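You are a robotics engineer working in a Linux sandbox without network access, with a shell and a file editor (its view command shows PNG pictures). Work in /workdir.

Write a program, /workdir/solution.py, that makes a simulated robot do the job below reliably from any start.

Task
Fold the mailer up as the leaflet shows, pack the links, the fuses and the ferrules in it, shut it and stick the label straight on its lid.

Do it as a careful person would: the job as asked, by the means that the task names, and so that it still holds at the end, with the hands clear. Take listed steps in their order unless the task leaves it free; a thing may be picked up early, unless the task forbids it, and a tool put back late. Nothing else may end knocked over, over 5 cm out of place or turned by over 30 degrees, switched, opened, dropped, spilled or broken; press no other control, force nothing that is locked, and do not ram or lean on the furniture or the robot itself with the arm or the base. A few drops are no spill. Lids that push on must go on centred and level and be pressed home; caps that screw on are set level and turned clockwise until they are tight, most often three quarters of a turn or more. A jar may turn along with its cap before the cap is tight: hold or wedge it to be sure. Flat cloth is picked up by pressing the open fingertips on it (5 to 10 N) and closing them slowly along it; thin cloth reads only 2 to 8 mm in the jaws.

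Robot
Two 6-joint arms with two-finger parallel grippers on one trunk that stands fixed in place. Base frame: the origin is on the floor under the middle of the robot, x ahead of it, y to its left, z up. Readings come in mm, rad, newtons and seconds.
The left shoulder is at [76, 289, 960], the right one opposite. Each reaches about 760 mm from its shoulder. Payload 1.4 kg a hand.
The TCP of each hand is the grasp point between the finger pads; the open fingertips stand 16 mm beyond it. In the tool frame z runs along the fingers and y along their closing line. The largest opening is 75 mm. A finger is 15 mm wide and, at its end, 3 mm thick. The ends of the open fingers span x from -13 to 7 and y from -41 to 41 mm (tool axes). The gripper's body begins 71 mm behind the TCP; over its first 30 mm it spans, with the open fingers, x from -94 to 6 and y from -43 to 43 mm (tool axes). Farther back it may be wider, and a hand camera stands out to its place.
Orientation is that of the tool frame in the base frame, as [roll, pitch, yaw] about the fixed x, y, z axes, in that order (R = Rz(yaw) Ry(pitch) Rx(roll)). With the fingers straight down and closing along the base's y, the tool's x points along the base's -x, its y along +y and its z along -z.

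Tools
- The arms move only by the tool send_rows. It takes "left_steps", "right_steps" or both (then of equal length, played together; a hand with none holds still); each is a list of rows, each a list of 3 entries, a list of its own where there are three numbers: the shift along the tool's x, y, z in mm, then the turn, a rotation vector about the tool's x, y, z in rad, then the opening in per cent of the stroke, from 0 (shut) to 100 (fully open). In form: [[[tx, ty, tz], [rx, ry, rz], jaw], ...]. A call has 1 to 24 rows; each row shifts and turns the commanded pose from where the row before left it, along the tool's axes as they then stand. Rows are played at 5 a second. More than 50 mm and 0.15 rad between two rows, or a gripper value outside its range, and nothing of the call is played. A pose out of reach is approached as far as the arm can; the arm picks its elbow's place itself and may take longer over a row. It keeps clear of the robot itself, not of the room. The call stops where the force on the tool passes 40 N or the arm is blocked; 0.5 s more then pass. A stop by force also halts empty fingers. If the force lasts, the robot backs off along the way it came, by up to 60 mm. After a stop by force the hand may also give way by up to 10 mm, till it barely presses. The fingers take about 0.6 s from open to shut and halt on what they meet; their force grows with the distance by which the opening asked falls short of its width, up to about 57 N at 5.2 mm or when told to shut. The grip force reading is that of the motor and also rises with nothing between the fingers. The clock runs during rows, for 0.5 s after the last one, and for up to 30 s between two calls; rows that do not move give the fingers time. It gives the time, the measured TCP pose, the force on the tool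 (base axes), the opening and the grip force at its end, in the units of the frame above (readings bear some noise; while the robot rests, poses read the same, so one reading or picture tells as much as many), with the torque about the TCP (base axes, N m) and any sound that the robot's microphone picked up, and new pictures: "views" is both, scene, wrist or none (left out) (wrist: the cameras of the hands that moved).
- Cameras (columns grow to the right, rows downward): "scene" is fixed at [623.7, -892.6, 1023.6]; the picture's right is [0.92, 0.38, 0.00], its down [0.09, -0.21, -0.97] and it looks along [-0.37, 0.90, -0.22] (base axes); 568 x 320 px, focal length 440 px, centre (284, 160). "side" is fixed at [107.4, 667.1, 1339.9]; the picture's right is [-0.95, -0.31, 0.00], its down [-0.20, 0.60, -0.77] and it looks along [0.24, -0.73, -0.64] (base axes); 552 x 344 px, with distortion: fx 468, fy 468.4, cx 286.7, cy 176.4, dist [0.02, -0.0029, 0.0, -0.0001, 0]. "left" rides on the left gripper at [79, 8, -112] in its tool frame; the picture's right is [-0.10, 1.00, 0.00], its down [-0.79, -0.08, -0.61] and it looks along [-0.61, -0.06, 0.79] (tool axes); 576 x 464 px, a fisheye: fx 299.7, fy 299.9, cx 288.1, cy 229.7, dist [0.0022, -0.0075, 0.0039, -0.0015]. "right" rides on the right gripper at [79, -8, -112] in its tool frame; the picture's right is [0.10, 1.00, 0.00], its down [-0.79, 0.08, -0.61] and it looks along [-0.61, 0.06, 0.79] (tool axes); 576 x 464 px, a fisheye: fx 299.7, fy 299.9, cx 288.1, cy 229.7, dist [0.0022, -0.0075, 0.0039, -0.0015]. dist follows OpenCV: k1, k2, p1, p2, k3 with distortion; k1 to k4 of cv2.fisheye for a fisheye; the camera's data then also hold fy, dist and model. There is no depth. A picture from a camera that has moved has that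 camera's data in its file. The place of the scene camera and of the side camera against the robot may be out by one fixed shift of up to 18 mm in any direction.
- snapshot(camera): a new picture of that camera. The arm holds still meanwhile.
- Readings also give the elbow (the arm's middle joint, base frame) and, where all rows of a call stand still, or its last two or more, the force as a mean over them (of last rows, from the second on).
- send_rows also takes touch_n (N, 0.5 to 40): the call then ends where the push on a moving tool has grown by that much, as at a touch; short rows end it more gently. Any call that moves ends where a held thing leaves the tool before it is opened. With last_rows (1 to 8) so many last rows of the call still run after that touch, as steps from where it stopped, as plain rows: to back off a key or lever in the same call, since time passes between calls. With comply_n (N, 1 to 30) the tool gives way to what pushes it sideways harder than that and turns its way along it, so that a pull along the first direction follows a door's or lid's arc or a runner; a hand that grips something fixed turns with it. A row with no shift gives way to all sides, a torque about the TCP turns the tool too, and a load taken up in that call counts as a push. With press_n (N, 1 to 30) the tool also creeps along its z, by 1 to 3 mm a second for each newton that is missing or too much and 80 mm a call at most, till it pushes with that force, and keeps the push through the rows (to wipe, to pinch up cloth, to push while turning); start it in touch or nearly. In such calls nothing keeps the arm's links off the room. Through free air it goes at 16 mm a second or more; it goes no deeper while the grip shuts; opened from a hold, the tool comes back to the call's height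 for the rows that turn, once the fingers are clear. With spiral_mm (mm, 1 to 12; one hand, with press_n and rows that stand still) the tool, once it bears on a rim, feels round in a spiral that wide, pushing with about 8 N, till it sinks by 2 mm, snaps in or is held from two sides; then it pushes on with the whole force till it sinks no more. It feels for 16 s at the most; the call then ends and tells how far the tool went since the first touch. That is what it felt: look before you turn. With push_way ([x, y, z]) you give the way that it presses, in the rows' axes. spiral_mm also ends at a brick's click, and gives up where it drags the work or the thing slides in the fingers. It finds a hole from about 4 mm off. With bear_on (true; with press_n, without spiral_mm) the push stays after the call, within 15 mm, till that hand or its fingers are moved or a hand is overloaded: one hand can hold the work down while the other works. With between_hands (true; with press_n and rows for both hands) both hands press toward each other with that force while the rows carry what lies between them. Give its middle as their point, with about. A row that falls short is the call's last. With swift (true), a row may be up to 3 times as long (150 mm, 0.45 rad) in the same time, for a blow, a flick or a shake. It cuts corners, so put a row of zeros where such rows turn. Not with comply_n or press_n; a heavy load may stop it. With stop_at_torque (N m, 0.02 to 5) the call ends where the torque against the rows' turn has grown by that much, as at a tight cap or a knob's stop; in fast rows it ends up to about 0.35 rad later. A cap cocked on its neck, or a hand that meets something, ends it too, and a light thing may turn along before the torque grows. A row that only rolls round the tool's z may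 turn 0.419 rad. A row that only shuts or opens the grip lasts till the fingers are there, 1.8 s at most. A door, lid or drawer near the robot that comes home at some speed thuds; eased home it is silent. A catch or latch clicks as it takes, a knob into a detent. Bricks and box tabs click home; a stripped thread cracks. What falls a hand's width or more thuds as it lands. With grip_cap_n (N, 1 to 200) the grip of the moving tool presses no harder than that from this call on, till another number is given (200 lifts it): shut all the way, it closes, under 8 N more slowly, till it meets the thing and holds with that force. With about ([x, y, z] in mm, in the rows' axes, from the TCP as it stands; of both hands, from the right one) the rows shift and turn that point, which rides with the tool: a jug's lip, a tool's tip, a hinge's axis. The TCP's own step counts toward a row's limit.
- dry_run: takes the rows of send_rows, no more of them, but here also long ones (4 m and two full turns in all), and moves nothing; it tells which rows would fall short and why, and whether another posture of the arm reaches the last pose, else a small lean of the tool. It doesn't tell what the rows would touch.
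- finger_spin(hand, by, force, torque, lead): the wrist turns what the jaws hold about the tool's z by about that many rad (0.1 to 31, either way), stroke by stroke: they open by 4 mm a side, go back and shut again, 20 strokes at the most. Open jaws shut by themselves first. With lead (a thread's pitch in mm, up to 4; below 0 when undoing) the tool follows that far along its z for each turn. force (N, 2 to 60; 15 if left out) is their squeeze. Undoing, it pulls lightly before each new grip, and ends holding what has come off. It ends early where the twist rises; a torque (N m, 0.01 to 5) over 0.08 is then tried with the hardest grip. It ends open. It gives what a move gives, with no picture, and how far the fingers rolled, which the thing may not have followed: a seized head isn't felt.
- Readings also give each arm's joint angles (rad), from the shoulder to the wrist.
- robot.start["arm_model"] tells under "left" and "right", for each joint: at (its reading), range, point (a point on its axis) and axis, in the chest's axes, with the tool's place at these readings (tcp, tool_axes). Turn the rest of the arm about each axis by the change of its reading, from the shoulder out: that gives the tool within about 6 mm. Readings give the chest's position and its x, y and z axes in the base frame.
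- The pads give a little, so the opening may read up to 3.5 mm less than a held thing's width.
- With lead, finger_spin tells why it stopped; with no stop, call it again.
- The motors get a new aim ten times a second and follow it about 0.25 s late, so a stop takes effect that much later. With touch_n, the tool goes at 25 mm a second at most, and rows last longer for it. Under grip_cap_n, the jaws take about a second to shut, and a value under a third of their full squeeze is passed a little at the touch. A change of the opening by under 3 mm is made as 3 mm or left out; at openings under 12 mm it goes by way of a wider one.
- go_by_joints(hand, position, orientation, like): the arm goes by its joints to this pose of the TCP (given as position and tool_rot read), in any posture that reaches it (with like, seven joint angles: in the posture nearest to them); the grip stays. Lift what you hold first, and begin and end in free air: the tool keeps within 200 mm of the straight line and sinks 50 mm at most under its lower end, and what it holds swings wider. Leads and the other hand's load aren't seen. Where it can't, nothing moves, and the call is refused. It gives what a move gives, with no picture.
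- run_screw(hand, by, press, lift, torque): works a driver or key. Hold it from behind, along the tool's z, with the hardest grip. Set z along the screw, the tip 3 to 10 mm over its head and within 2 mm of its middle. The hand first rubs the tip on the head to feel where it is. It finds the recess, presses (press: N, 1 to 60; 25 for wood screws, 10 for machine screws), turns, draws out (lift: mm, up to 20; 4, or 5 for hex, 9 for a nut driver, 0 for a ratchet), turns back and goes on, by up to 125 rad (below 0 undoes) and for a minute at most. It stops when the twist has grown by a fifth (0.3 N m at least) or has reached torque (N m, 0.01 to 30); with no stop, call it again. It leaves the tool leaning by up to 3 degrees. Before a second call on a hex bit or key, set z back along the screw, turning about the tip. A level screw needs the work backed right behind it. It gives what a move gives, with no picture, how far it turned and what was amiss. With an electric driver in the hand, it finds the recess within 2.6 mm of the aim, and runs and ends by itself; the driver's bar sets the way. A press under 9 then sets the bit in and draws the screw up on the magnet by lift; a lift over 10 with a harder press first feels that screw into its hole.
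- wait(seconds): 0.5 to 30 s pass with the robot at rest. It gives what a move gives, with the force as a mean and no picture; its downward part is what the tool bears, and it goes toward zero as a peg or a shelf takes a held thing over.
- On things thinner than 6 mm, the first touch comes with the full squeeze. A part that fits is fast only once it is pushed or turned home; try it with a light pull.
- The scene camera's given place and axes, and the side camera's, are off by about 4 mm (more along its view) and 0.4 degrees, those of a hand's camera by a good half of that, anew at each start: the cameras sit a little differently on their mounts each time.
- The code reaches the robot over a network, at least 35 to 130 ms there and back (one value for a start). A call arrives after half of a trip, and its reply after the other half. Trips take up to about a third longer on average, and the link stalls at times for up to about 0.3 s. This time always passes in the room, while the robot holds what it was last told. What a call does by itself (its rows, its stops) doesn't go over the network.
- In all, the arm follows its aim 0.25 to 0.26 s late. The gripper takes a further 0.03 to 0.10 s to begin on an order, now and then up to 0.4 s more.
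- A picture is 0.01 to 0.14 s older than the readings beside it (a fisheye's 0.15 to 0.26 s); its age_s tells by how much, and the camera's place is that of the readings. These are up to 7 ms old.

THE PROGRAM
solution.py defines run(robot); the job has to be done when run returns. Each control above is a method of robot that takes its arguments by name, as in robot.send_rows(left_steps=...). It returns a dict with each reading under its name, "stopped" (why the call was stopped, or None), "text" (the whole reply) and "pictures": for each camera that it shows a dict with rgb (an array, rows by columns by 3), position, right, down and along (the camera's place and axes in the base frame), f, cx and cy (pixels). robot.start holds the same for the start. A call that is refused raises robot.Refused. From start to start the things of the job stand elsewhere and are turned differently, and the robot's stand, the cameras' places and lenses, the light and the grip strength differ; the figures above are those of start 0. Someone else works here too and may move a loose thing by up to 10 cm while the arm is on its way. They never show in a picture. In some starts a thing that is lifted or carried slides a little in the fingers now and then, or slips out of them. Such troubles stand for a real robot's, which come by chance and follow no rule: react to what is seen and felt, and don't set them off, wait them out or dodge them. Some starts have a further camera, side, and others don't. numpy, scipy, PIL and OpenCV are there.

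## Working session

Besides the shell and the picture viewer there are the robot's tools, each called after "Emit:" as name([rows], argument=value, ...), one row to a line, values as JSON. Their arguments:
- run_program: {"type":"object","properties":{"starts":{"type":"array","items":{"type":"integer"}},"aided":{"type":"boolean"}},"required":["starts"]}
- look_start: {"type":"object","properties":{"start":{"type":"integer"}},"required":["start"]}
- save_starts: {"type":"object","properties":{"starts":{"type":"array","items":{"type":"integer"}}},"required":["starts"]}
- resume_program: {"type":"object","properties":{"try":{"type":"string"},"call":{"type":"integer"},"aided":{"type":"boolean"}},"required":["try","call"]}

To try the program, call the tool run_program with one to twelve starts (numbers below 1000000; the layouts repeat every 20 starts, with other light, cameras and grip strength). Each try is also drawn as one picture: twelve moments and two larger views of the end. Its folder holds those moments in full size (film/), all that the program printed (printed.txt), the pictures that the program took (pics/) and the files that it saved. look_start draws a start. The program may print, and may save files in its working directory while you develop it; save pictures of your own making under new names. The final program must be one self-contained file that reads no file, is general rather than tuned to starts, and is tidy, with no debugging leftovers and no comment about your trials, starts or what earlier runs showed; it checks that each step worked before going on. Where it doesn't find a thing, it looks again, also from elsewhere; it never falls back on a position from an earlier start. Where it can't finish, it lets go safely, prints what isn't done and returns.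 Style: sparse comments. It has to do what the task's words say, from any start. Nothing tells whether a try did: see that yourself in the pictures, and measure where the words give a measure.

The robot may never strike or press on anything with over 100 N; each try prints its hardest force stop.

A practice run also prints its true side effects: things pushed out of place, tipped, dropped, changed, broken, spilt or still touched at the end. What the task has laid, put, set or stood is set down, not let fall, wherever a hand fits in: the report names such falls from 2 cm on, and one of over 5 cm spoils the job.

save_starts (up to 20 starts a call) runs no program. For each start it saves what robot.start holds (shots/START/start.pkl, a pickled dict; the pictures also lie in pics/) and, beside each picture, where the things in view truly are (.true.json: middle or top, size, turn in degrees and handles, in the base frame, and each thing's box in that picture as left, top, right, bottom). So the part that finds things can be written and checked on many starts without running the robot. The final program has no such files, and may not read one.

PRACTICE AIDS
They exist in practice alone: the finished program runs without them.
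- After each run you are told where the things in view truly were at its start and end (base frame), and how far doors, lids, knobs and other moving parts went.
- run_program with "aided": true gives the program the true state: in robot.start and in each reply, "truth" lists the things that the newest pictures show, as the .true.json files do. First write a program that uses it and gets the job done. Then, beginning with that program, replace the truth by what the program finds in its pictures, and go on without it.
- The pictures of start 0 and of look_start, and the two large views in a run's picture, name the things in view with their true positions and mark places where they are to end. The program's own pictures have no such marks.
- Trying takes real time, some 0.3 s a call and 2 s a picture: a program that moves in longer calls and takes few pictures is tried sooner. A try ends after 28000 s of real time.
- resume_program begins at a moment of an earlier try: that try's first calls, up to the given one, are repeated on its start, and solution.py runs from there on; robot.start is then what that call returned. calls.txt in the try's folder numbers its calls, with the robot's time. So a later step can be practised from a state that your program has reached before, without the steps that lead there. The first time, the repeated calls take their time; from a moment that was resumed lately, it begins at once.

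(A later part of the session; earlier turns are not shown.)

```bash
cd /workdir && ls && wc -l src/*.py *.py && cat src/a_math.py
```

```text
b.py
build.py
calib1.pkl
calib1.py
calib2.py
calib3.py
coll.py
coll2.py
d.py
e1.py
e2.py
f.sh
fing.py
fitcap.py
flatfit.py
geo.py
layouts.py
lg.sh
log.txt
lr.sh
mont.py
pics
rep.py
runs
scan.py
shots
solution.py
src
st
start0
steps.py
steps_keep.py
steps_old.py
steps_v2.py
steps_v3.py
t.py
tab.py
v
w
x_calib.py
x_card.py
x_dev.py
x_rig.py
   148 src/a_math.py
   151 src/b_motion.py
   107 src/c_card.py
   171 src/e_fold.py
     5 b.py
     9 build.py
    13 calib1.py
    30 calib2.py
    35 calib3.py
    46 coll.py
    14 coll2.py
    35 d.py
    14 e1.py
    15 e2.py
    13 fing.py
    31 fitcap.py
    59 flatfit.py
    25 geo.py
    22 layouts.py
    16 mont.py
   134 rep.py
    51 scan.py
   651 solution.py
   264 steps.py
   207 steps_keep.py
    83 steps_old.py
    31 steps_v2.py
   207 steps_v3.py
     7 t.py
     6 tab.py
    39 x_calib.py
    27 x_card.py
    67 x_dev.py
    93 x_rig.py
  2826 total
import math
import re
from typing import NamedTuple

import cv2
import numpy as np
from numpy.linalg import norm
from scipy.ndimage import map_coordinates
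from scipy.spatial.transform import Rotation

HANDS = LEFT, RIGHT = 'left', 'right'
OTHER = {LEFT: RIGHT, RIGHT: LEFT}
UP = np.array([0.0, 0.0, 1.0])
TIP = 16.0


# ---------------------------------------------------------------- geometry

def sind(a):
    return math.sin(math.radians(a))


def cosd(a):
    return math.cos(math.radians(a))


def tand(a):
    return math.tan(math.radians(a))


def atand(t):
    return math.degrees(math.atan(t))


def unit(v):
    v = np.asarray(v, float)
    return v / norm(v)


def rot(v):
    return cv2.Rodrigues(np.asarray(v, float))[0]


def rotvec(R):
    return Rotation.from_matrix(R).as_rotvec()


def pose(p=(0, 0, 0), R=None):
    T = np.eye(4)
    T[:3, 3] = p
    if R is not None:
        T[:3, :3] = R
    return T


def inv(T):
    return pose(-T[:3, :3].T @ T[:3, 3], T[:3, :3].T)


def apply(T, P):
    return np.asarray(P, float) @ T[:3, :3].T + T[:3, 3]


def screw(point, axis, angle):
    R = rot(np.asarray(axis, float) * angle)
    return pose(point - R @ point, R)


def twist(x):
    return pose(x[:3], rot(x[3:6]))


def gap(A, B):
    return np.r_[B[:3, 3] - A[:3, 3], rotvec(B[:3, :3] @ A[:3, :3].T)]


def blend(A, B, s):
    d = gap(A, B) * s
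    return pose(A[:3, 3] + d[:3], rot(d[3:]) @ A[:3, :3])


def axes(z, x):
    z = unit(z)
    x = unit(x - z * np.dot(x, z))
    return np.c_[x, np.cross(z, x), z]


def flat(x, y, z, yaw):
    return pose((x, y, z), rot(UP * yaw))


def yaw_of(T):
    return math.atan2(T[1, 0], T[0, 0])


def wrap(a):
    return (a + math.pi) % (2 * math.pi) - math.pi


# -------------------------------------------------------------- kinematics

SIDE = {'left': 1, 'right': -1}
JOINT_AT = np.array([[60, 0, 919.1], [80, 0, 960], [80, 0, 1224], [325, 0, 1284], [399, 0, 1323.5], [434.3, 0, 1284]])
JOINT_ZERO = np.array([0, 0, math.pi / 2, 0, math.pi / 2, 0])
JOINT_LOW = np.array([-2.583, -1.535, 0.035, -1.535, 0.035, -2.059])
JOINT_HIGH = np.array([3.019, 2.059, 3.054, 1.535, 3.106, 2.059])
TOOL_ZERO = pose((565.3, 0, 1240), axes((1, 0, 0), (0, 0, -1)))
UPPER, FORE, FORE_TILT = 264.0, math.hypot(245, 60), math.atan2(60, 245)


def chain(hand, q):
    """The tool's pose, and each joint's point and axis, at joint angles q."""
    s = SIDE[hand]
    ways = np.array([[0, 0, -s], [0, 1, 0], [0, 1, 0], [0, 1, 0], [0, 0, s], [-s, 0, 0]], float)
    T = pose((0, 300 * s, 0))
    points, turned = [], []
    for at, way, angle in zip(JOINT_AT, ways, q - JOINT_ZERO):
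        points.append(apply(T, at))
        turned.append(T[:3, :3] @ way)
        T = T @ screw(at, way, angle)
    return T @ TOOL_ZERO, np.array(points), np.array(turned)


def forward(hand, q):
    return chain(hand, q)[0]


def inverse(hand, T):
    """Elbow-up joint angles for a tool pose, and their least margin to a limit (negative: out of reach)."""
    s = SIDE[hand]
    w = apply(T, (-44, 0, -166.3)) - (60, 300 * s, 960)
    heading = math.atan2(w[1], w[0])
    R = rot(-UP * heading) @ T[:3, :3]
    z = R[:, 2]
    pitch = math.atan2(-z[2], z[0])
    pitch += 2 * math.pi * (pitch < -2)
    swing = math.asin(np.clip(z[1], -1, 1))
    x = rot(-UP * swing) @ rot((0, -pitch, 0)) @ R[:, 0]
    roll = math.atan2(x[1], -x[2])
    r = math.hypot(w[0], w[1]) - 20 - 74 * math.cos(pitch)
    h = w[2] + 74 * math.sin(pitch)
    c = (r * r + h * h - UPPER ** 2 - FORE ** 2) / (2 * UPPER * FORE)
    bend = math.acos(np.clip(c, -1, 1))
    lean = math.atan2(r, h) - math.atan2(FORE * math.sin(bend), UPPER + FORE * math.cos(bend))
    elbow = bend + FORE_TILT
    q = np.array([-s * heading, lean, elbow, pitch - lean - elbow + math.pi / 2, math.pi / 2 + s * swing, -s * roll])
    margin = min((q - JOINT_LOW).min(), (JOINT_HIGH - q).min(), (0.97 - c) * 2)
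    return q, margin
```

```bash
cd /workdir && cat src/b_motion.py src/c_card.py
```

```text
# ------------------------------------------------------------------ motion

FRICTION = np.array([3, 12, 7, 5, 7, 5.5]) * 1e-3
STIFFNESS = np.array([80, 80, 80, 10, 10, 10]) * 1e3
TO_TIP = pose((0, 0, TIP))
TO_TCP = pose((0, 0, -TIP))
NO_LOAD = np.zeros(6)


class Trouble(Exception):
    """A step did not work."""


class Way(NamedTuple):
    """Fingertip pose, opening, force and torque to exert there, and mm per row on the way to it."""
    T: np.ndarray
    jaw: float
    load: np.ndarray = NO_LOAD
    step: float = 25

    def but(self, **changes):
        return self._replace(**changes)

    def pushing(self, force, at=(0, 0, 0)):
        return self.but(load=self.load + np.r_[force, np.cross(self.T[:3, :3] @ at, force)])

    def moved(self, shift, step=20):
        return self.but(T=pose(shift) @ self.T, load=NO_LOAD, step=step)

    def drawn_back(self, by, step=15):
        return self.moved(-by * self.T[:3, 2], step)


def read_pose(reply, hand):
    return pose(reply[hand + '_position'], Rotation.from_euler('xyz', reply[hand + '_tool_rot']).as_matrix())


class Arm:
    """Turns wanted fingertip poses and loads into rows for one soft arm."""

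    def __init__(self, hand, reply):
        self.hand = hand
        self.offset = np.zeros(6)
        self.trim = np.zeros(6)
        self.drag = np.zeros(6)
        self.read(reply)
        self.command = read_pose(reply, hand)
        self.aim = Way(self.tip(), 75.0)

    def read(self, reply):
        self.q = inverse(self.hand, read_pose(reply, self.hand))[0]
        self.width = reply[self.hand + '_gripper_width']
        self.force = np.array(reply[self.hand + '_force'])

    def tip(self):
        return forward(self.hand, self.q + self.offset) @ TO_TIP

    def joints(self, way):
        return inverse(self.hand, way.T @ TO_TCP)

    def expand(self, ways):
        out, a = [], self.aim
        for b in ways:
            d, load = gap(a.T, b.T), b.load - a.load
            n = 1 + int(max(norm(d[:3]) / b.step, norm(d[3:]) / 0.105, abs(b.jaw - a.jaw) / 20,
                            norm(load[:3]) / 3, norm(load[3:]) / 300))
            out += [Way(blend(a.T, b.T, s), a.jaw + (b.jaw - a.jaw) * s, a.load + load * s, b.step)
                    for s in np.arange(1, n + 1) / n]
            a = b
        return out

    def rows(self, ways):
        rows, last = [], self.joints(self.aim)[0]
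        for way in ways:
            q = self.joints(way)[0]
            self.drag = np.clip(self.drag + 4 * (q - last), -FRICTION, FRICTION)
            last = q
            _, points, turns = chain(self.hand, q)
            torque = np.cross(turns, way.T[:3, 3] - points) @ way.load[:3] + turns @ way.load[3:]
            E = inv(self.command) @ forward(self.hand, q - self.offset + self.trim + self.drag + torque / STIFFNESS)
            x = np.r_[E[:3, 3], rotvec(E[:3, :3])]
            x /= max(1, norm(x[:3]) / 49, norm(x[3:]) / 0.148)
            self.command = self.command @ twist(x)
            rows.append([x[:3].tolist(), x[3:].tolist(), float(np.clip(way.jaw / 0.75, 0, 100))])
        return rows

    def learn_sag(self):
        self.trim += 0.7 * np.clip(self.joints(self.aim)[0] - self.offset - self.q, -0.06, 0.06)

    def restart(self):
        """After a stop the command is the measured pose, and the arm has sagged from it."""
        self.command = forward(self.hand, self.q + self.trim * (self.aim.load[2] > -5))
        self.aim = Way(self.tip(), self.aim.jaw)


class Rig:
    """Both arms and the newest readings."""

    def __init__(self, robot):
        self.robot = robot
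        self.arms = {hand: Arm(hand, robot.start) for hand in HANDS}
        self.pictures = {}
        self.heard = ''
        self.take(robot.start)

    def take(self, reply):
        if 'left_position' in reply:
            for arm in self.arms.values():
                arm.read(reply)
        self.pictures.update(reply.get('pictures', {}))
        self.heard += ' '.join(re.findall(r'heard.*', reply.get('text', '')))
        return reply

    def aim(self, hand):
        return self.arms[hand].aim

    def wait(self, seconds):
        self.take(self.robot.wait(seconds=seconds))

    def move(self, paths, views='none', free=False, carrying=False, **options):
        """Plays each hand's ways; free tells that they end in free air."""
        plan = {hand: self.arms[hand].expand(ways) for hand, ways in paths.items()}
        count = max(map(len, plan.values()))
        plan = {hand: ways + ways[-1:] * (count - len(ways)) for hand, ways in plan.items()}
        for first in range(0, count, 24):
            rows = {hand + '_steps': self.arms[hand].rows(ways[first:first + 24]) for hand, ways in plan.items()}
            reply = self.take(self.robot.send_rows(**rows, views=views if first + 24 >= count else 'none', **options))
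            why = reply['stopped'] or ''.join(re.findall(r'\w+ hand out of reach.*', reply['text'])[:1])
            row = re.search(r'row (\d+)', why)
            done = min(count, first + (int(row.group(1)) if row else 24))
            for hand, ways in plan.items():
                self.arms[hand].aim = ways[done - 1]
            if why:
                self.after_stop(why, plan, carrying)
                return self.move({hand: ways[done - 1:] for hand, ways in plan.items()}, views, free, **options)
        if free:
            for hand in plan:
                self.arms[hand].learn_sag()

    def after_stop(self, why, moving, carrying):
        """Springy card that slips between the jaws stops a call too; then the holding hand presses anew."""
        loads = {hand: arm.aim.load for hand, arm in self.arms.items()}
        for arm in self.arms.values():
            arm.restart()
        if carrying or 'held thing' not in why:
            raise Trouble(why)
        for hand in HANDS:
            if hand not in moving and loads[hand].any():
                self.move({hand: [self.aim(hand).but(load=loads[hand])]})


# -------------------------------------------------------------- the mailer
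# Its frame lies in the middle of the bottom: u toward the lid, v to the left. Lengths are mm, angles degrees.

TABLE = 720.0
HALF_CARD = 1.4


class Panel(NamedTuple):
    parent: str
    hinge: tuple
    axis: tuple
    outline: list


def rect(u0, u1, v0, v1):
    return [(u0, v0), (u1, v0), (u1, v1), (u0, v1)]


def mailer_panels():
    ear = [(54.5, 79.9), (57, 127), (104, 127), (119, 103), (120.5, 79.9)]
    wing = [(125.5, 72), (127, 85), (131, 95), (142, 111), (155, 124), (167, 134), (194, 134), (216, 72)]
    inner = [(-48.3, 161.1), (48.3, 161.1), (45.5, 230), (-45.5, 230)]
    tuck = [(222.4, 68), (268, 66.5), (281, 61), (287, 47)]
    panels = {
        'bottom': Panel('', (0, 0), (0, 0), rect(-51.5, 51.5, -83.1, 83.1)),
        'front wall': Panel('bottom', (-51.5, 0), (0, 1), rect(-122.4, -51.5, -79.9, 79.9)),
        'back wall': Panel('bottom', (51.5, 0), (0, -1), rect(51.5, 122.4, -79.9, 79.9)),
        'lid': Panel('back wall', (122.4, 0), (0, -1), rect(122.4, 222.4, -72, 72)),
        'tuck flap': Panel('lid', (222.4, 0), (0, -1), tuck + [(u, -v) for u, v in reversed(tuck)])}
    for hand, s in SIDE.items():
        for name, parent, hinge, outline in (
                ('front ear', 'front wall', 79.9, [(-u, v) for u, v in ear]),
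                ('back ear', 'back wall', 79.9, ear),
                ('lid wing', 'lid', 72, wing),
                ('outer wall', 'bottom', 83.1, rect(-52.8, 52.8, 83.1, 154.2)),
                ('wall top', hand + ' outer wall', 154.2, rect(-48.5, 48.5, 154.2, 161.1)),
                ('inner wall', hand + ' wall top', 161.1, inner)):
            panels[f'{hand} {name}'] = Panel(parent, (0, s * hinge), (s, 0), [(u, s * v) for u, v in outline])
    return panels


PANELS = mailer_panels()


def panel_frames(angles):
    """Where each panel's flat coordinates lie in the mailer's frame."""
    frames = {'': np.eye(4)}
    for name, panel in PANELS.items():
        turn = screw(np.r_[panel.hinge, 0.0], np.r_[panel.axis, 0.0], math.radians(angles.get(name, 0)))
        frames[name] = frames[panel.parent] @ turn
    return frames


class Hand:
    """One arm's moves in the mailer's frame, mirrored so that v points to that arm's side."""

    def __init__(self, job, name):
        self.job, self.name = job, name
        self.arm = job.arms[name]
        self.mirror = np.array([1, SIDE[name], 1])

    @property
    def other(self):
        return self.job.hands[OTHER[self.name]]

    @property
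    def aim(self):
        return self.arm.aim

    def vector(self, p):
        return self.job.box[:3, :3] @ (self.mirror * p)

    def local(self, p=(0, 0, 0)):
        return apply(inv(self.job.box) @ self.arm.tip(), p) * self.mirror

    def way(self, p, back=0, out=0, cam=180, jaw=0, pad=0, force=(0, 0, 0), step=25):
        """Tips at p, the hand leaning back and outward, its camera toward cam; pad 1 or -1 puts one finger at p."""
        m = self.mirror
        R = axes(-m * (-tand(back), tand(out), 1), m * (cosd(cam), sind(cam), 0))
        across = R[:, 1] * np.sign(R[:, 1] @ (m * (-1, 1, 0)))
        return Way(self.job.box @ pose(m * p - pad * jaw / 2 * across, R), jaw, np.r_[self.vector(force), 0, 0, 0], step)

    def shifted(self, way, shift, step=20):
        return way.moved(self.vector(shift), step)

    def turned(self, way, point, axis, angle):
        box, m = self.job.box, self.mirror
        turn = screw(m * np.array(point, float), m * np.array(axis) * m[1], math.radians(angle))
        return way.but(T=box @ turn @ inv(box) @ way.T)

    def flap(self, hinge, toward, **usual):
        """Ways at angle a, radius r and height n about a crease, pushing round it and pressing toward it."""
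        flat_way = np.r_[toward, 0.0]

        def at(a, r, n=0, push=0, press=0, along=0, **changes):
            radial, ahead = flat_way * cosd(a) + UP * sind(a), UP * cosd(a) - flat_way * sind(a)
            p = np.r_[hinge, 0.0] + radial * r + ahead * n + along * abs(flat_way[[1, 0, 2]])
            return self.way(p, force=ahead * push - radial * press, **{**usual, **changes})
        return at

    def move(self, *ways, **options):
        self.job.move({self.name: list(ways)}, **options)

    def reach(self, *ways, **options):
        self.move(*ways, free=True, **options)
```

```bash
cd /workdir && cat src/e_fold.py x_dev.py b.py lg.sh tab.py
```

```text
# ----------------------------------------------------------------- holding

def hold(hand, u, v, back=0, out=40, cam=90, jaw=0, press=20):
    """Presses the card on the table."""
    def at(z, **changes):
        return hand.way((u, v, z), back, out, cam, jaw, **changes)
    hand.reach(at(60), at(22))
    hand.move(at(12), at(0, step=4), at(1, force=(0, 0, -press)))


def let_go(hand, up=60):
    way = hand.aim
    hand.reach(way.but(load=NO_LOAD), way.moved(UP * up))


def grip_front_wall(hand, press=20):
    def at(jaw, **changes):
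        return hand.way((-51.5, 35, 48), 0, 40, 90, jaw, **changes)
    hand.reach(hand.way((-45, 130, 150), 5, 35, 100, 44), at(44).drawn_back(55))
    hand.move(at(44, step=10), at(0), at(0), at(0), grip_cap_n=200)
    if hand.arm.width > 6:
        raise Trouble('the front wall is not between the fingers')
    hand.move(at(0, force=(0, 0, -press)))


def free_front_wall(hand):
    way = hand.aim.but(load=NO_LOAD)
    hand.move(way, way.but(jaw=40), way.but(jaw=44))
    hand.reach(hand.aim.drawn_back(60), rest(hand))


def rest(hand):
    return hand.way((-20, 190, 150), 10, 30, 120)


# ------------------------------------------------------ front and back wall

def pin(hand, hinge, toward, length, to=60, press=9, follow=0.5, **lean):
    """Raises a flat panel by pushing on its far edge toward its crease."""
    holder, key, r = hand.other, 'out' if toward[1] else 'back', length + 2
    at, held = hand.flap(hinge, toward, **lean), holder.aim

    def arc(a, press, radius=r, n=-1.4, push=1.5, step=7):
        return at(a, radius, n, push, press, step=step, **{key: lean.get(key, 0) + follow * max(a - 8, 0)})
    hand.reach(at(0, r + 12, 30), at(0, r + 12, 14))
    hand.move(at(0, r + 12, 4, step=10), at(0, r + 12, -2.4, step=2.5), at(0, r + 12, -1.4, -6))
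    hand.job.move({hand.name: [at(0, r + 1, -1.4, -5.5, 3, step=2.5)] + [at(0, r, -1.4, -5.5, press * f) for f in (0.6, 0.8, 1)],
                   holder.name: [held] * 4 + [held.pushing(hand.vector(np.r_[toward, 0]) * 3.5)]})
    rising = zip(np.linspace(10, to, 4)[1:], (press, press * 0.8, press * 0.6))
    hand.move(arc(0, press, push=0), arc(10, press, step=5), *[arc(a, p) for a, p in rising])
    hand.job.move({hand.name: [arc(to, 0), arc(to, 0, length + 25, 10, 0, 10)], holder.name: [held]}, 'wrist')


# ---------------------------------------------------------------- the sides

# Per ear angle: the hand's lean, the way it leans (0 outward, 90 to the front) and its camera's way.
BACK_EAR = ((0, 28, 50, 75, 100, 125, 155), (46, 48, 51, 51, 46, 40, 38), (2, 22, 35, 47, 58, 76, 88),
            (180, 185, 188, 188, 182, 180, 180))
FRONT_EAR = ((0, 30, 60, 90, 125, 155), (45, 45, 45, 42, 34, 26), (26, 12, 3, 0, -5, -18), (90, 90, 90, 90, 90, 82))


def behind_flap(hand, hinge, end, angle, r, z, table, push=0, gap=5, step=9):
    """The fingertip behind a flap that swings about an upright crease at the back (end 1) or front (-1)."""
    lean, way, cam = (np.interp(angle, table[0], row) for row in table[1:])
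    radial, ahead = np.array([-end * sind(angle), cosd(angle), 0]), np.array([-end * cosd(angle), -sind(angle), 0])
    return hand.way(np.r_[hinge, z] + radial * r - ahead * gap, atand(tand(lean) * sind(way)),
                    atand(tand(lean) * cosd(way)), cam, force=ahead * push, step=step)


def fold_ear(hand, end, low):
    """A wall that nothing holds tips over unless its ear is pushed at the very foot."""
    job = hand.job
    name = f"{hand.name} {'back' if end > 0 else 'front'} ear"

    def at(e, r=31, push=0, gap=5):
        z = np.interp(e, (-5, 10, 40, 90), (8, 4, 4, 7)) if low else 15
        way = behind_flap(hand, (51.5 * end, 79.9), end, e, r, z, BACK_EAR if end > 0 else FRONT_EAR, push, gap)
        return way.pushing(-UP * push * low * np.interp(e, (0, 15, 40, 80), (0, 0.9, 0.9, 0)))
    start = job.angles[name]
    first = at(start, 36, gap=20)
    hand.reach(hand.shifted(first, (0, 50, 65), 25), hand.shifted(first, (0, 32, 20)))
    arc = ((-12, 36), (0, 36), (20, 36), (40, 35), (60, 33), (80, 31), (100, 30), (120, 30), (138, 30), (152, 30))
    hand.move(hand.shifted(first, (0, 0, 4), 8), *[at(e, r, 2.3) for e, r in arc if e > start - 5])
    job.wait(8)
    hand.reach(at(130), at(100), at(75), hand.shifted(at(75), (0, 30, 10)), hand.shifted(at(75), (0, 60, 70)), views='wrist')
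    job.look(hand, name)
    job.need(name, 80, 110)


def across(a):
    return np.array([0, cosd(a), sind(a)])


def on_inner_wall(outer, top, inner, r):
    """A point on the inner wall's back, r from its crease, and the way to push it on."""
    a = outer + top + inner
    return (0, 83.1, 0) + 71.1 * across(outer) + 6.9 * across(outer + top) + r * across(a) - 1.4 * across(a + 90), across(a + 90)


def stand_side(hand):
    """Lifts the inner wall's edge, gets a finger under it and carries it up and in, the outer wall following."""
    job, side = hand.job, hand.name

    def under(outer, top, inner, depth, lean, back, push=1):
        a = max(outer + top + inner, 99 - lean)
        p = on_inner_wall(outer, top, inner, 69)[0] - depth * across(a) - 2 * across(a + 90)
        return hand.way(p, back, lean, force=across(a + 90) * push, step=8)
    hand.reach(hand.way((-25, 239, 90), 0, 2))
    pin(hand, (-25, 159), (0, 1), 69, to=68, press=11, follow=0.35, out=2)
    job.look(hand, side + ' inner wall')
    raised = job.need(side + ' inner wall', 10, 60)
    depth = min(69 * sind(raised), 20)
    first = under(0, 0, raised, depth, 25, 0, 0)
    hand.move(*[hand.shifted(first, (0, v, z), step) for v, z, step in ((25, 30, 20), (12, 3, 10), (10, -1, 3), (1, -1, 3))])
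    hand.move(under(2, 8, raised + 10, depth, 30, 5), under(12, 10, raised + 15, 22, 32, 15), under(30, 10, raised + 12, 25, 35, 25),
              under(55, 8, raised + 8, 27, 35, 30), under(80, 8, raised + 8, 27, 32, 30), under(92, 10, raised + 10, 27, 30, 30),
              views='wrist')
    job.look(hand, side + ' outer wall')
    job.need(side + ' outer wall', 65)


def roll_side(hand):
    """One finger keeps the outer wall upright while the other rolls the inner wall over and down."""
    def one(a, lean, jaw):
        p, ahead = on_inner_wall(92, 12, a - 104, 42)
        return hand.way(p + (17, 0, 0), 36, lean, 180, jaw, -1, ahead * 2.5, 8)

    def two(a, r, z, press=1.5):
        p = (17, 81, 78) + r * across(a) - 1.4 * across(a + 90)
        d = (17, 82, z) - p
        return hand.way(p, 38, atand(-d[2] / d[1]), 180, min(75, norm(d)), -1, across(a + 90) * 2.3 - (0, press, 0), 7)
    hand.move(one(146, 8, 0), *[one(148, 8, jaw) for jaw in (15, 30, 45, 60, 75)])
    hand.move(one(160, 28, 75), two(170, 42, 60))
    hand.move(two(185, 43, 58), two(205, 45, 51), two(232, 46, 39), two(250, 46, 32, 2), hand.way((14, 79.7, 23), 38, 0, jaw=14, step=5))


def latch_side(hand):
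    """The palm presses the wall's top while the inner fingertip alone holds the tab over its slot."""
    job, palm = hand.job, (6, 0, -88)

    def at(v, z, down=0, jaw=14, roll=0, inward=2.5, foot=0):
        way = hand.turned(hand.way((14, v, z), 38, 0, jaw=jaw, step=5), (0, v, 76), (1, 0, 0), roll)
        return way.pushing(hand.vector((0, -inward * (down > 0), -down)), palm).pushing(hand.vector((0, foot, 0)))
    hand.move(at(79.7, 17), at(79.7, 15, 6), at(79.7, 15, 6))
    v = hand.local(palm)[1]
    job.heard = ''
    for foot in (4, 5.5, 7):
        hand.move(at(v, 15, 6, 28, 9, foot=foot), *[at(v, 15, 6, 28, 9, foot=foot)] * 3)
        hand.move(*[at(v, 12, down, 28, 9, 3.5, foot) for down in (12, 12, 18, 18, 22, 22)])
        if 'click' in job.heard:
            break
    hand.move(at(v, 14, 8, 34, 5), at(v, 17, 0, 34), at(v, 28, 0, 44))
    hand.reach(at(79.7, 110, 0, 44).but(step=15), views='wrist')
    job.look(hand, hand.name + ' outer wall')
    if 'click' not in job.heard:
        raise Trouble(f'the {hand.name} tab did not click home')


def fold_side(hand, first):
    grip_front_wall(hand.other)
    hand.reach(hand.way((20, 200, 130), 5, 40))
    fold_ear(hand, 1, first)
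    fold_ear(hand, -1, False)
    hand.reach(hand.way((-10, 210, 130), 5, 20, 135))
    stand_side(hand)
    roll_side(hand)
    latch_side(hand)
    hand.reach(rest(hand))
    free_front_wall(hand.other)

import pickle, time, sys
np.set_printoptions(precision=1,suppress=True,linewidth=170)
CAL={(5, 'left'): [-0.0316, 0.0394, -0.0487, 0.0764, -0.0246, 0.0254], (5, 'right'): [-0.0056, -0.0014, 0.015, -0.0087, 0.0009, 0.0071], (16, 'left'): [0.0022, 0.0198, -0.0296, 0.0491, 0.0488, -0.0018], (16, 'right'): [-0.0058, -0.0256, 0.0434, -0.0517, -0.0282, -0.0335],(0,'left'):[0]*6,(0,'right'):[0]*6}
LOG=open('log.txt','w')
def log(*a): print(*a,file=LOG,flush=True)
def short(n): return n.replace('left ','L').replace('right ','R').replace(' wall','').replace('wall ','').replace(' ear','E').replace('lid ','').replace(' flap','')
class Dev(Rig):
    "truth for eyes"
    def __init__(s,robot,start,state=None):
        s.n=-1; s.states={}; s.things={}; s.angles={n:0 for n in PANELS}; s.box=np.eye(4); s.told={}; s.depth=0; s.keepon=0
        super().__init__(robot)
        s.hands={h:Hand(s,h) for h in HANDS}
        for h in HANDS: s.arms[h].offset=np.array(CAL[start,h]); s.arms[h].aim=Way(s.arms[h].tip(),75.)
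        if state:
            d=pickle.loads(state); s.n=d['n']; s.things={**d['things'],**s.things}; s.box=d['M']
            for h,a in s.arms.items():
                a.command=d['cmd'][h]; a.drag=d['ff'][h]; a.trim=d.get('trim',{h:np.zeros(6)})[h]; w=d['aim'][h]; a.aim=Way(w[0],w[1],np.r_[w[2],np.zeros(6-len(w[2]))],w[3])
            s.angles.update({n:s.things['mailer '+n]['now'] for n in PANELS if 'mailer '+n in s.things}); s.told=dict(s.angles)
        else: s.place()
        s.save()
    def take(s,r):
        super().take(r); s.n+=1; s.r=r
        for t in r.get('truth',[]): s.things[t['name']]=t
        for l in r.get('text','').split('\n'):
            if re.search('leant|heard|stopped in|out of reach|body',l): log('  !',s.n,l[:120])
        return r
    def state(s): return pickle.dumps(dict(n=s.n,things=s.things,M=s.box,cmd={h:a.command for h,a in s.arms.items()},ff={h:a.drag for h,a in s.arms.items()},trim={h:a.trim for h,a in s.arms.items()},aim={h:tuple(a.aim) for h,a in s.arms.items()}))
    def save(s):
        s.states[s.n]=s.state()
        if not hasattr(type(s.robot),'shot'): pickle.dump(s.states,open('states.pkl','wb'))
    def wait(s,t): super().wait(t); s.save()
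    def snap(s,cam): s.take(s.robot.snapshot(camera=cam)); s.save(); s.report([],'snap')
    def move(s,paths,views='none',*a,**k):
        f=sys._getframe(1)
        while f.f_code.co_name in ('move','reach'): f=f.f_back
        for h,P in paths.items():
            m=min(s.arms[h].joints(w)[1] for w in P)
            if m<0: log('  LIMIT',h,f.f_code.co_name,round(m,2))
        if s.keepon and not k.get('free'): views='wrist'
        s.depth+=1
        try: super().move(paths,views,*a,**k)
        finally:
            s.depth-=1
            if not s.depth: s.save(); s.report(paths,f.f_code.co_name)
        if hasattr(type(s.robot),'shot') and not s.depth and views!='none': s.robot.shot(f.f_code.co_name)
    def report(s,hands,tag):
        Mi=inv(s.box); txt=f'{s.n} {tag}'; m=s.things['mailer']; I=lambda v:','.join(str(int(round(x))) for x in v)
        for h in hands: a=s.arms[h]; txt+=f" {h[0]} e{I(Mi[:3,:3]@gap(a.aim.T,a.tip())[:3])} F{I(a.force)}"
        d=np.r_[apply(Mi,m['centre'])[:2],m['yaw']+90-math.degrees(yaw_of(s.box)),m['tilt'] or 0]
        if abs(d).max()>1.6: txt+=' box'+I(d)
        for n in PANELS:
            a=s.things.get('mailer '+n,{}).get('now',0)
            if abs(a-s.told.get(n,0))>2.5: txt+=f' {short(n)}={a:.0f}'; s.told[n]=a
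        log(txt)
    def place(s): m=s.things['mailer']; s.box=flat(*m['centre'][:2],721.4,math.radians(m['yaw']+90))
    def look(s,hand=None,*names):
        for n in names:
            for cam in ('scene','side','left','right',0):
                if any(t['name']=='mailer '+n for t in s.r.get('truth',[])): break
                if not cam: log('STALE',n); break
                s.snap(cam)
        s.angles.update({n:s.things['mailer '+n]['now'] for n in PANELS if 'mailer '+n in s.things}); s.place(); s.save()
    def need(s,name,lo,hi=999):
        a=s.angles[name]
        if not lo<=a<=hi: raise Trouble(f'the {name} stands at {a:.0f} degrees')
        return a
import sys, pickle, glob
# b.py start "code" [run call]
src=''.join(open(f).read() for f in sorted(glob.glob('src/[a-f]_*.py')))+open('x_dev.py').read()
st=pickle.load(open(glob.glob(f'runs/{sys.argv[3]}*/states.pkl')[0],'rb'))[int(sys.argv[4])] if len(sys.argv)>3 else None
open('solution.py','w').write(src+f'\nSTATE={st!r}\ndef run(robot):\n    g=job=Dev(robot,{sys.argv[1]},STATE); L,R=g.hands.values()\n    try:\n        '+sys.argv[2].replace('\n','\n        ')+'\n    except Trouble as e: log("TROUBLE",e)\n')
cat $(ls -d runs/* | tail -1)/log.txt | tr -s ' ' | sed 's/\[ /[/g' | cut -c1-${1:-150}
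import pickle,math,glob,sys
s=lambda a:math.sin(math.radians(a)); c=lambda a:math.cos(math.radians(a)); h=sys.argv[1]
S=pickle.load(open(sorted(glob.glob('runs/*/states.pkl'))[-1],'rb'))
for n in sorted(S)[-12:]:
    T=pickle.loads(S[n])['things']; o,t,i=[T[f'mailer {h} {k}']['now'] for k in ('outer wall','wall top','inner wall')]
    a=o+t+i; v=83.1+71.1*c(o)+6.9*c(o+t); z=71.1*s(o)+6.9*s(o+t); print(n,o,t,i,'tab %.2f %.2f'%(v+72*c(a),z+72*s(a)),end='; ')
```

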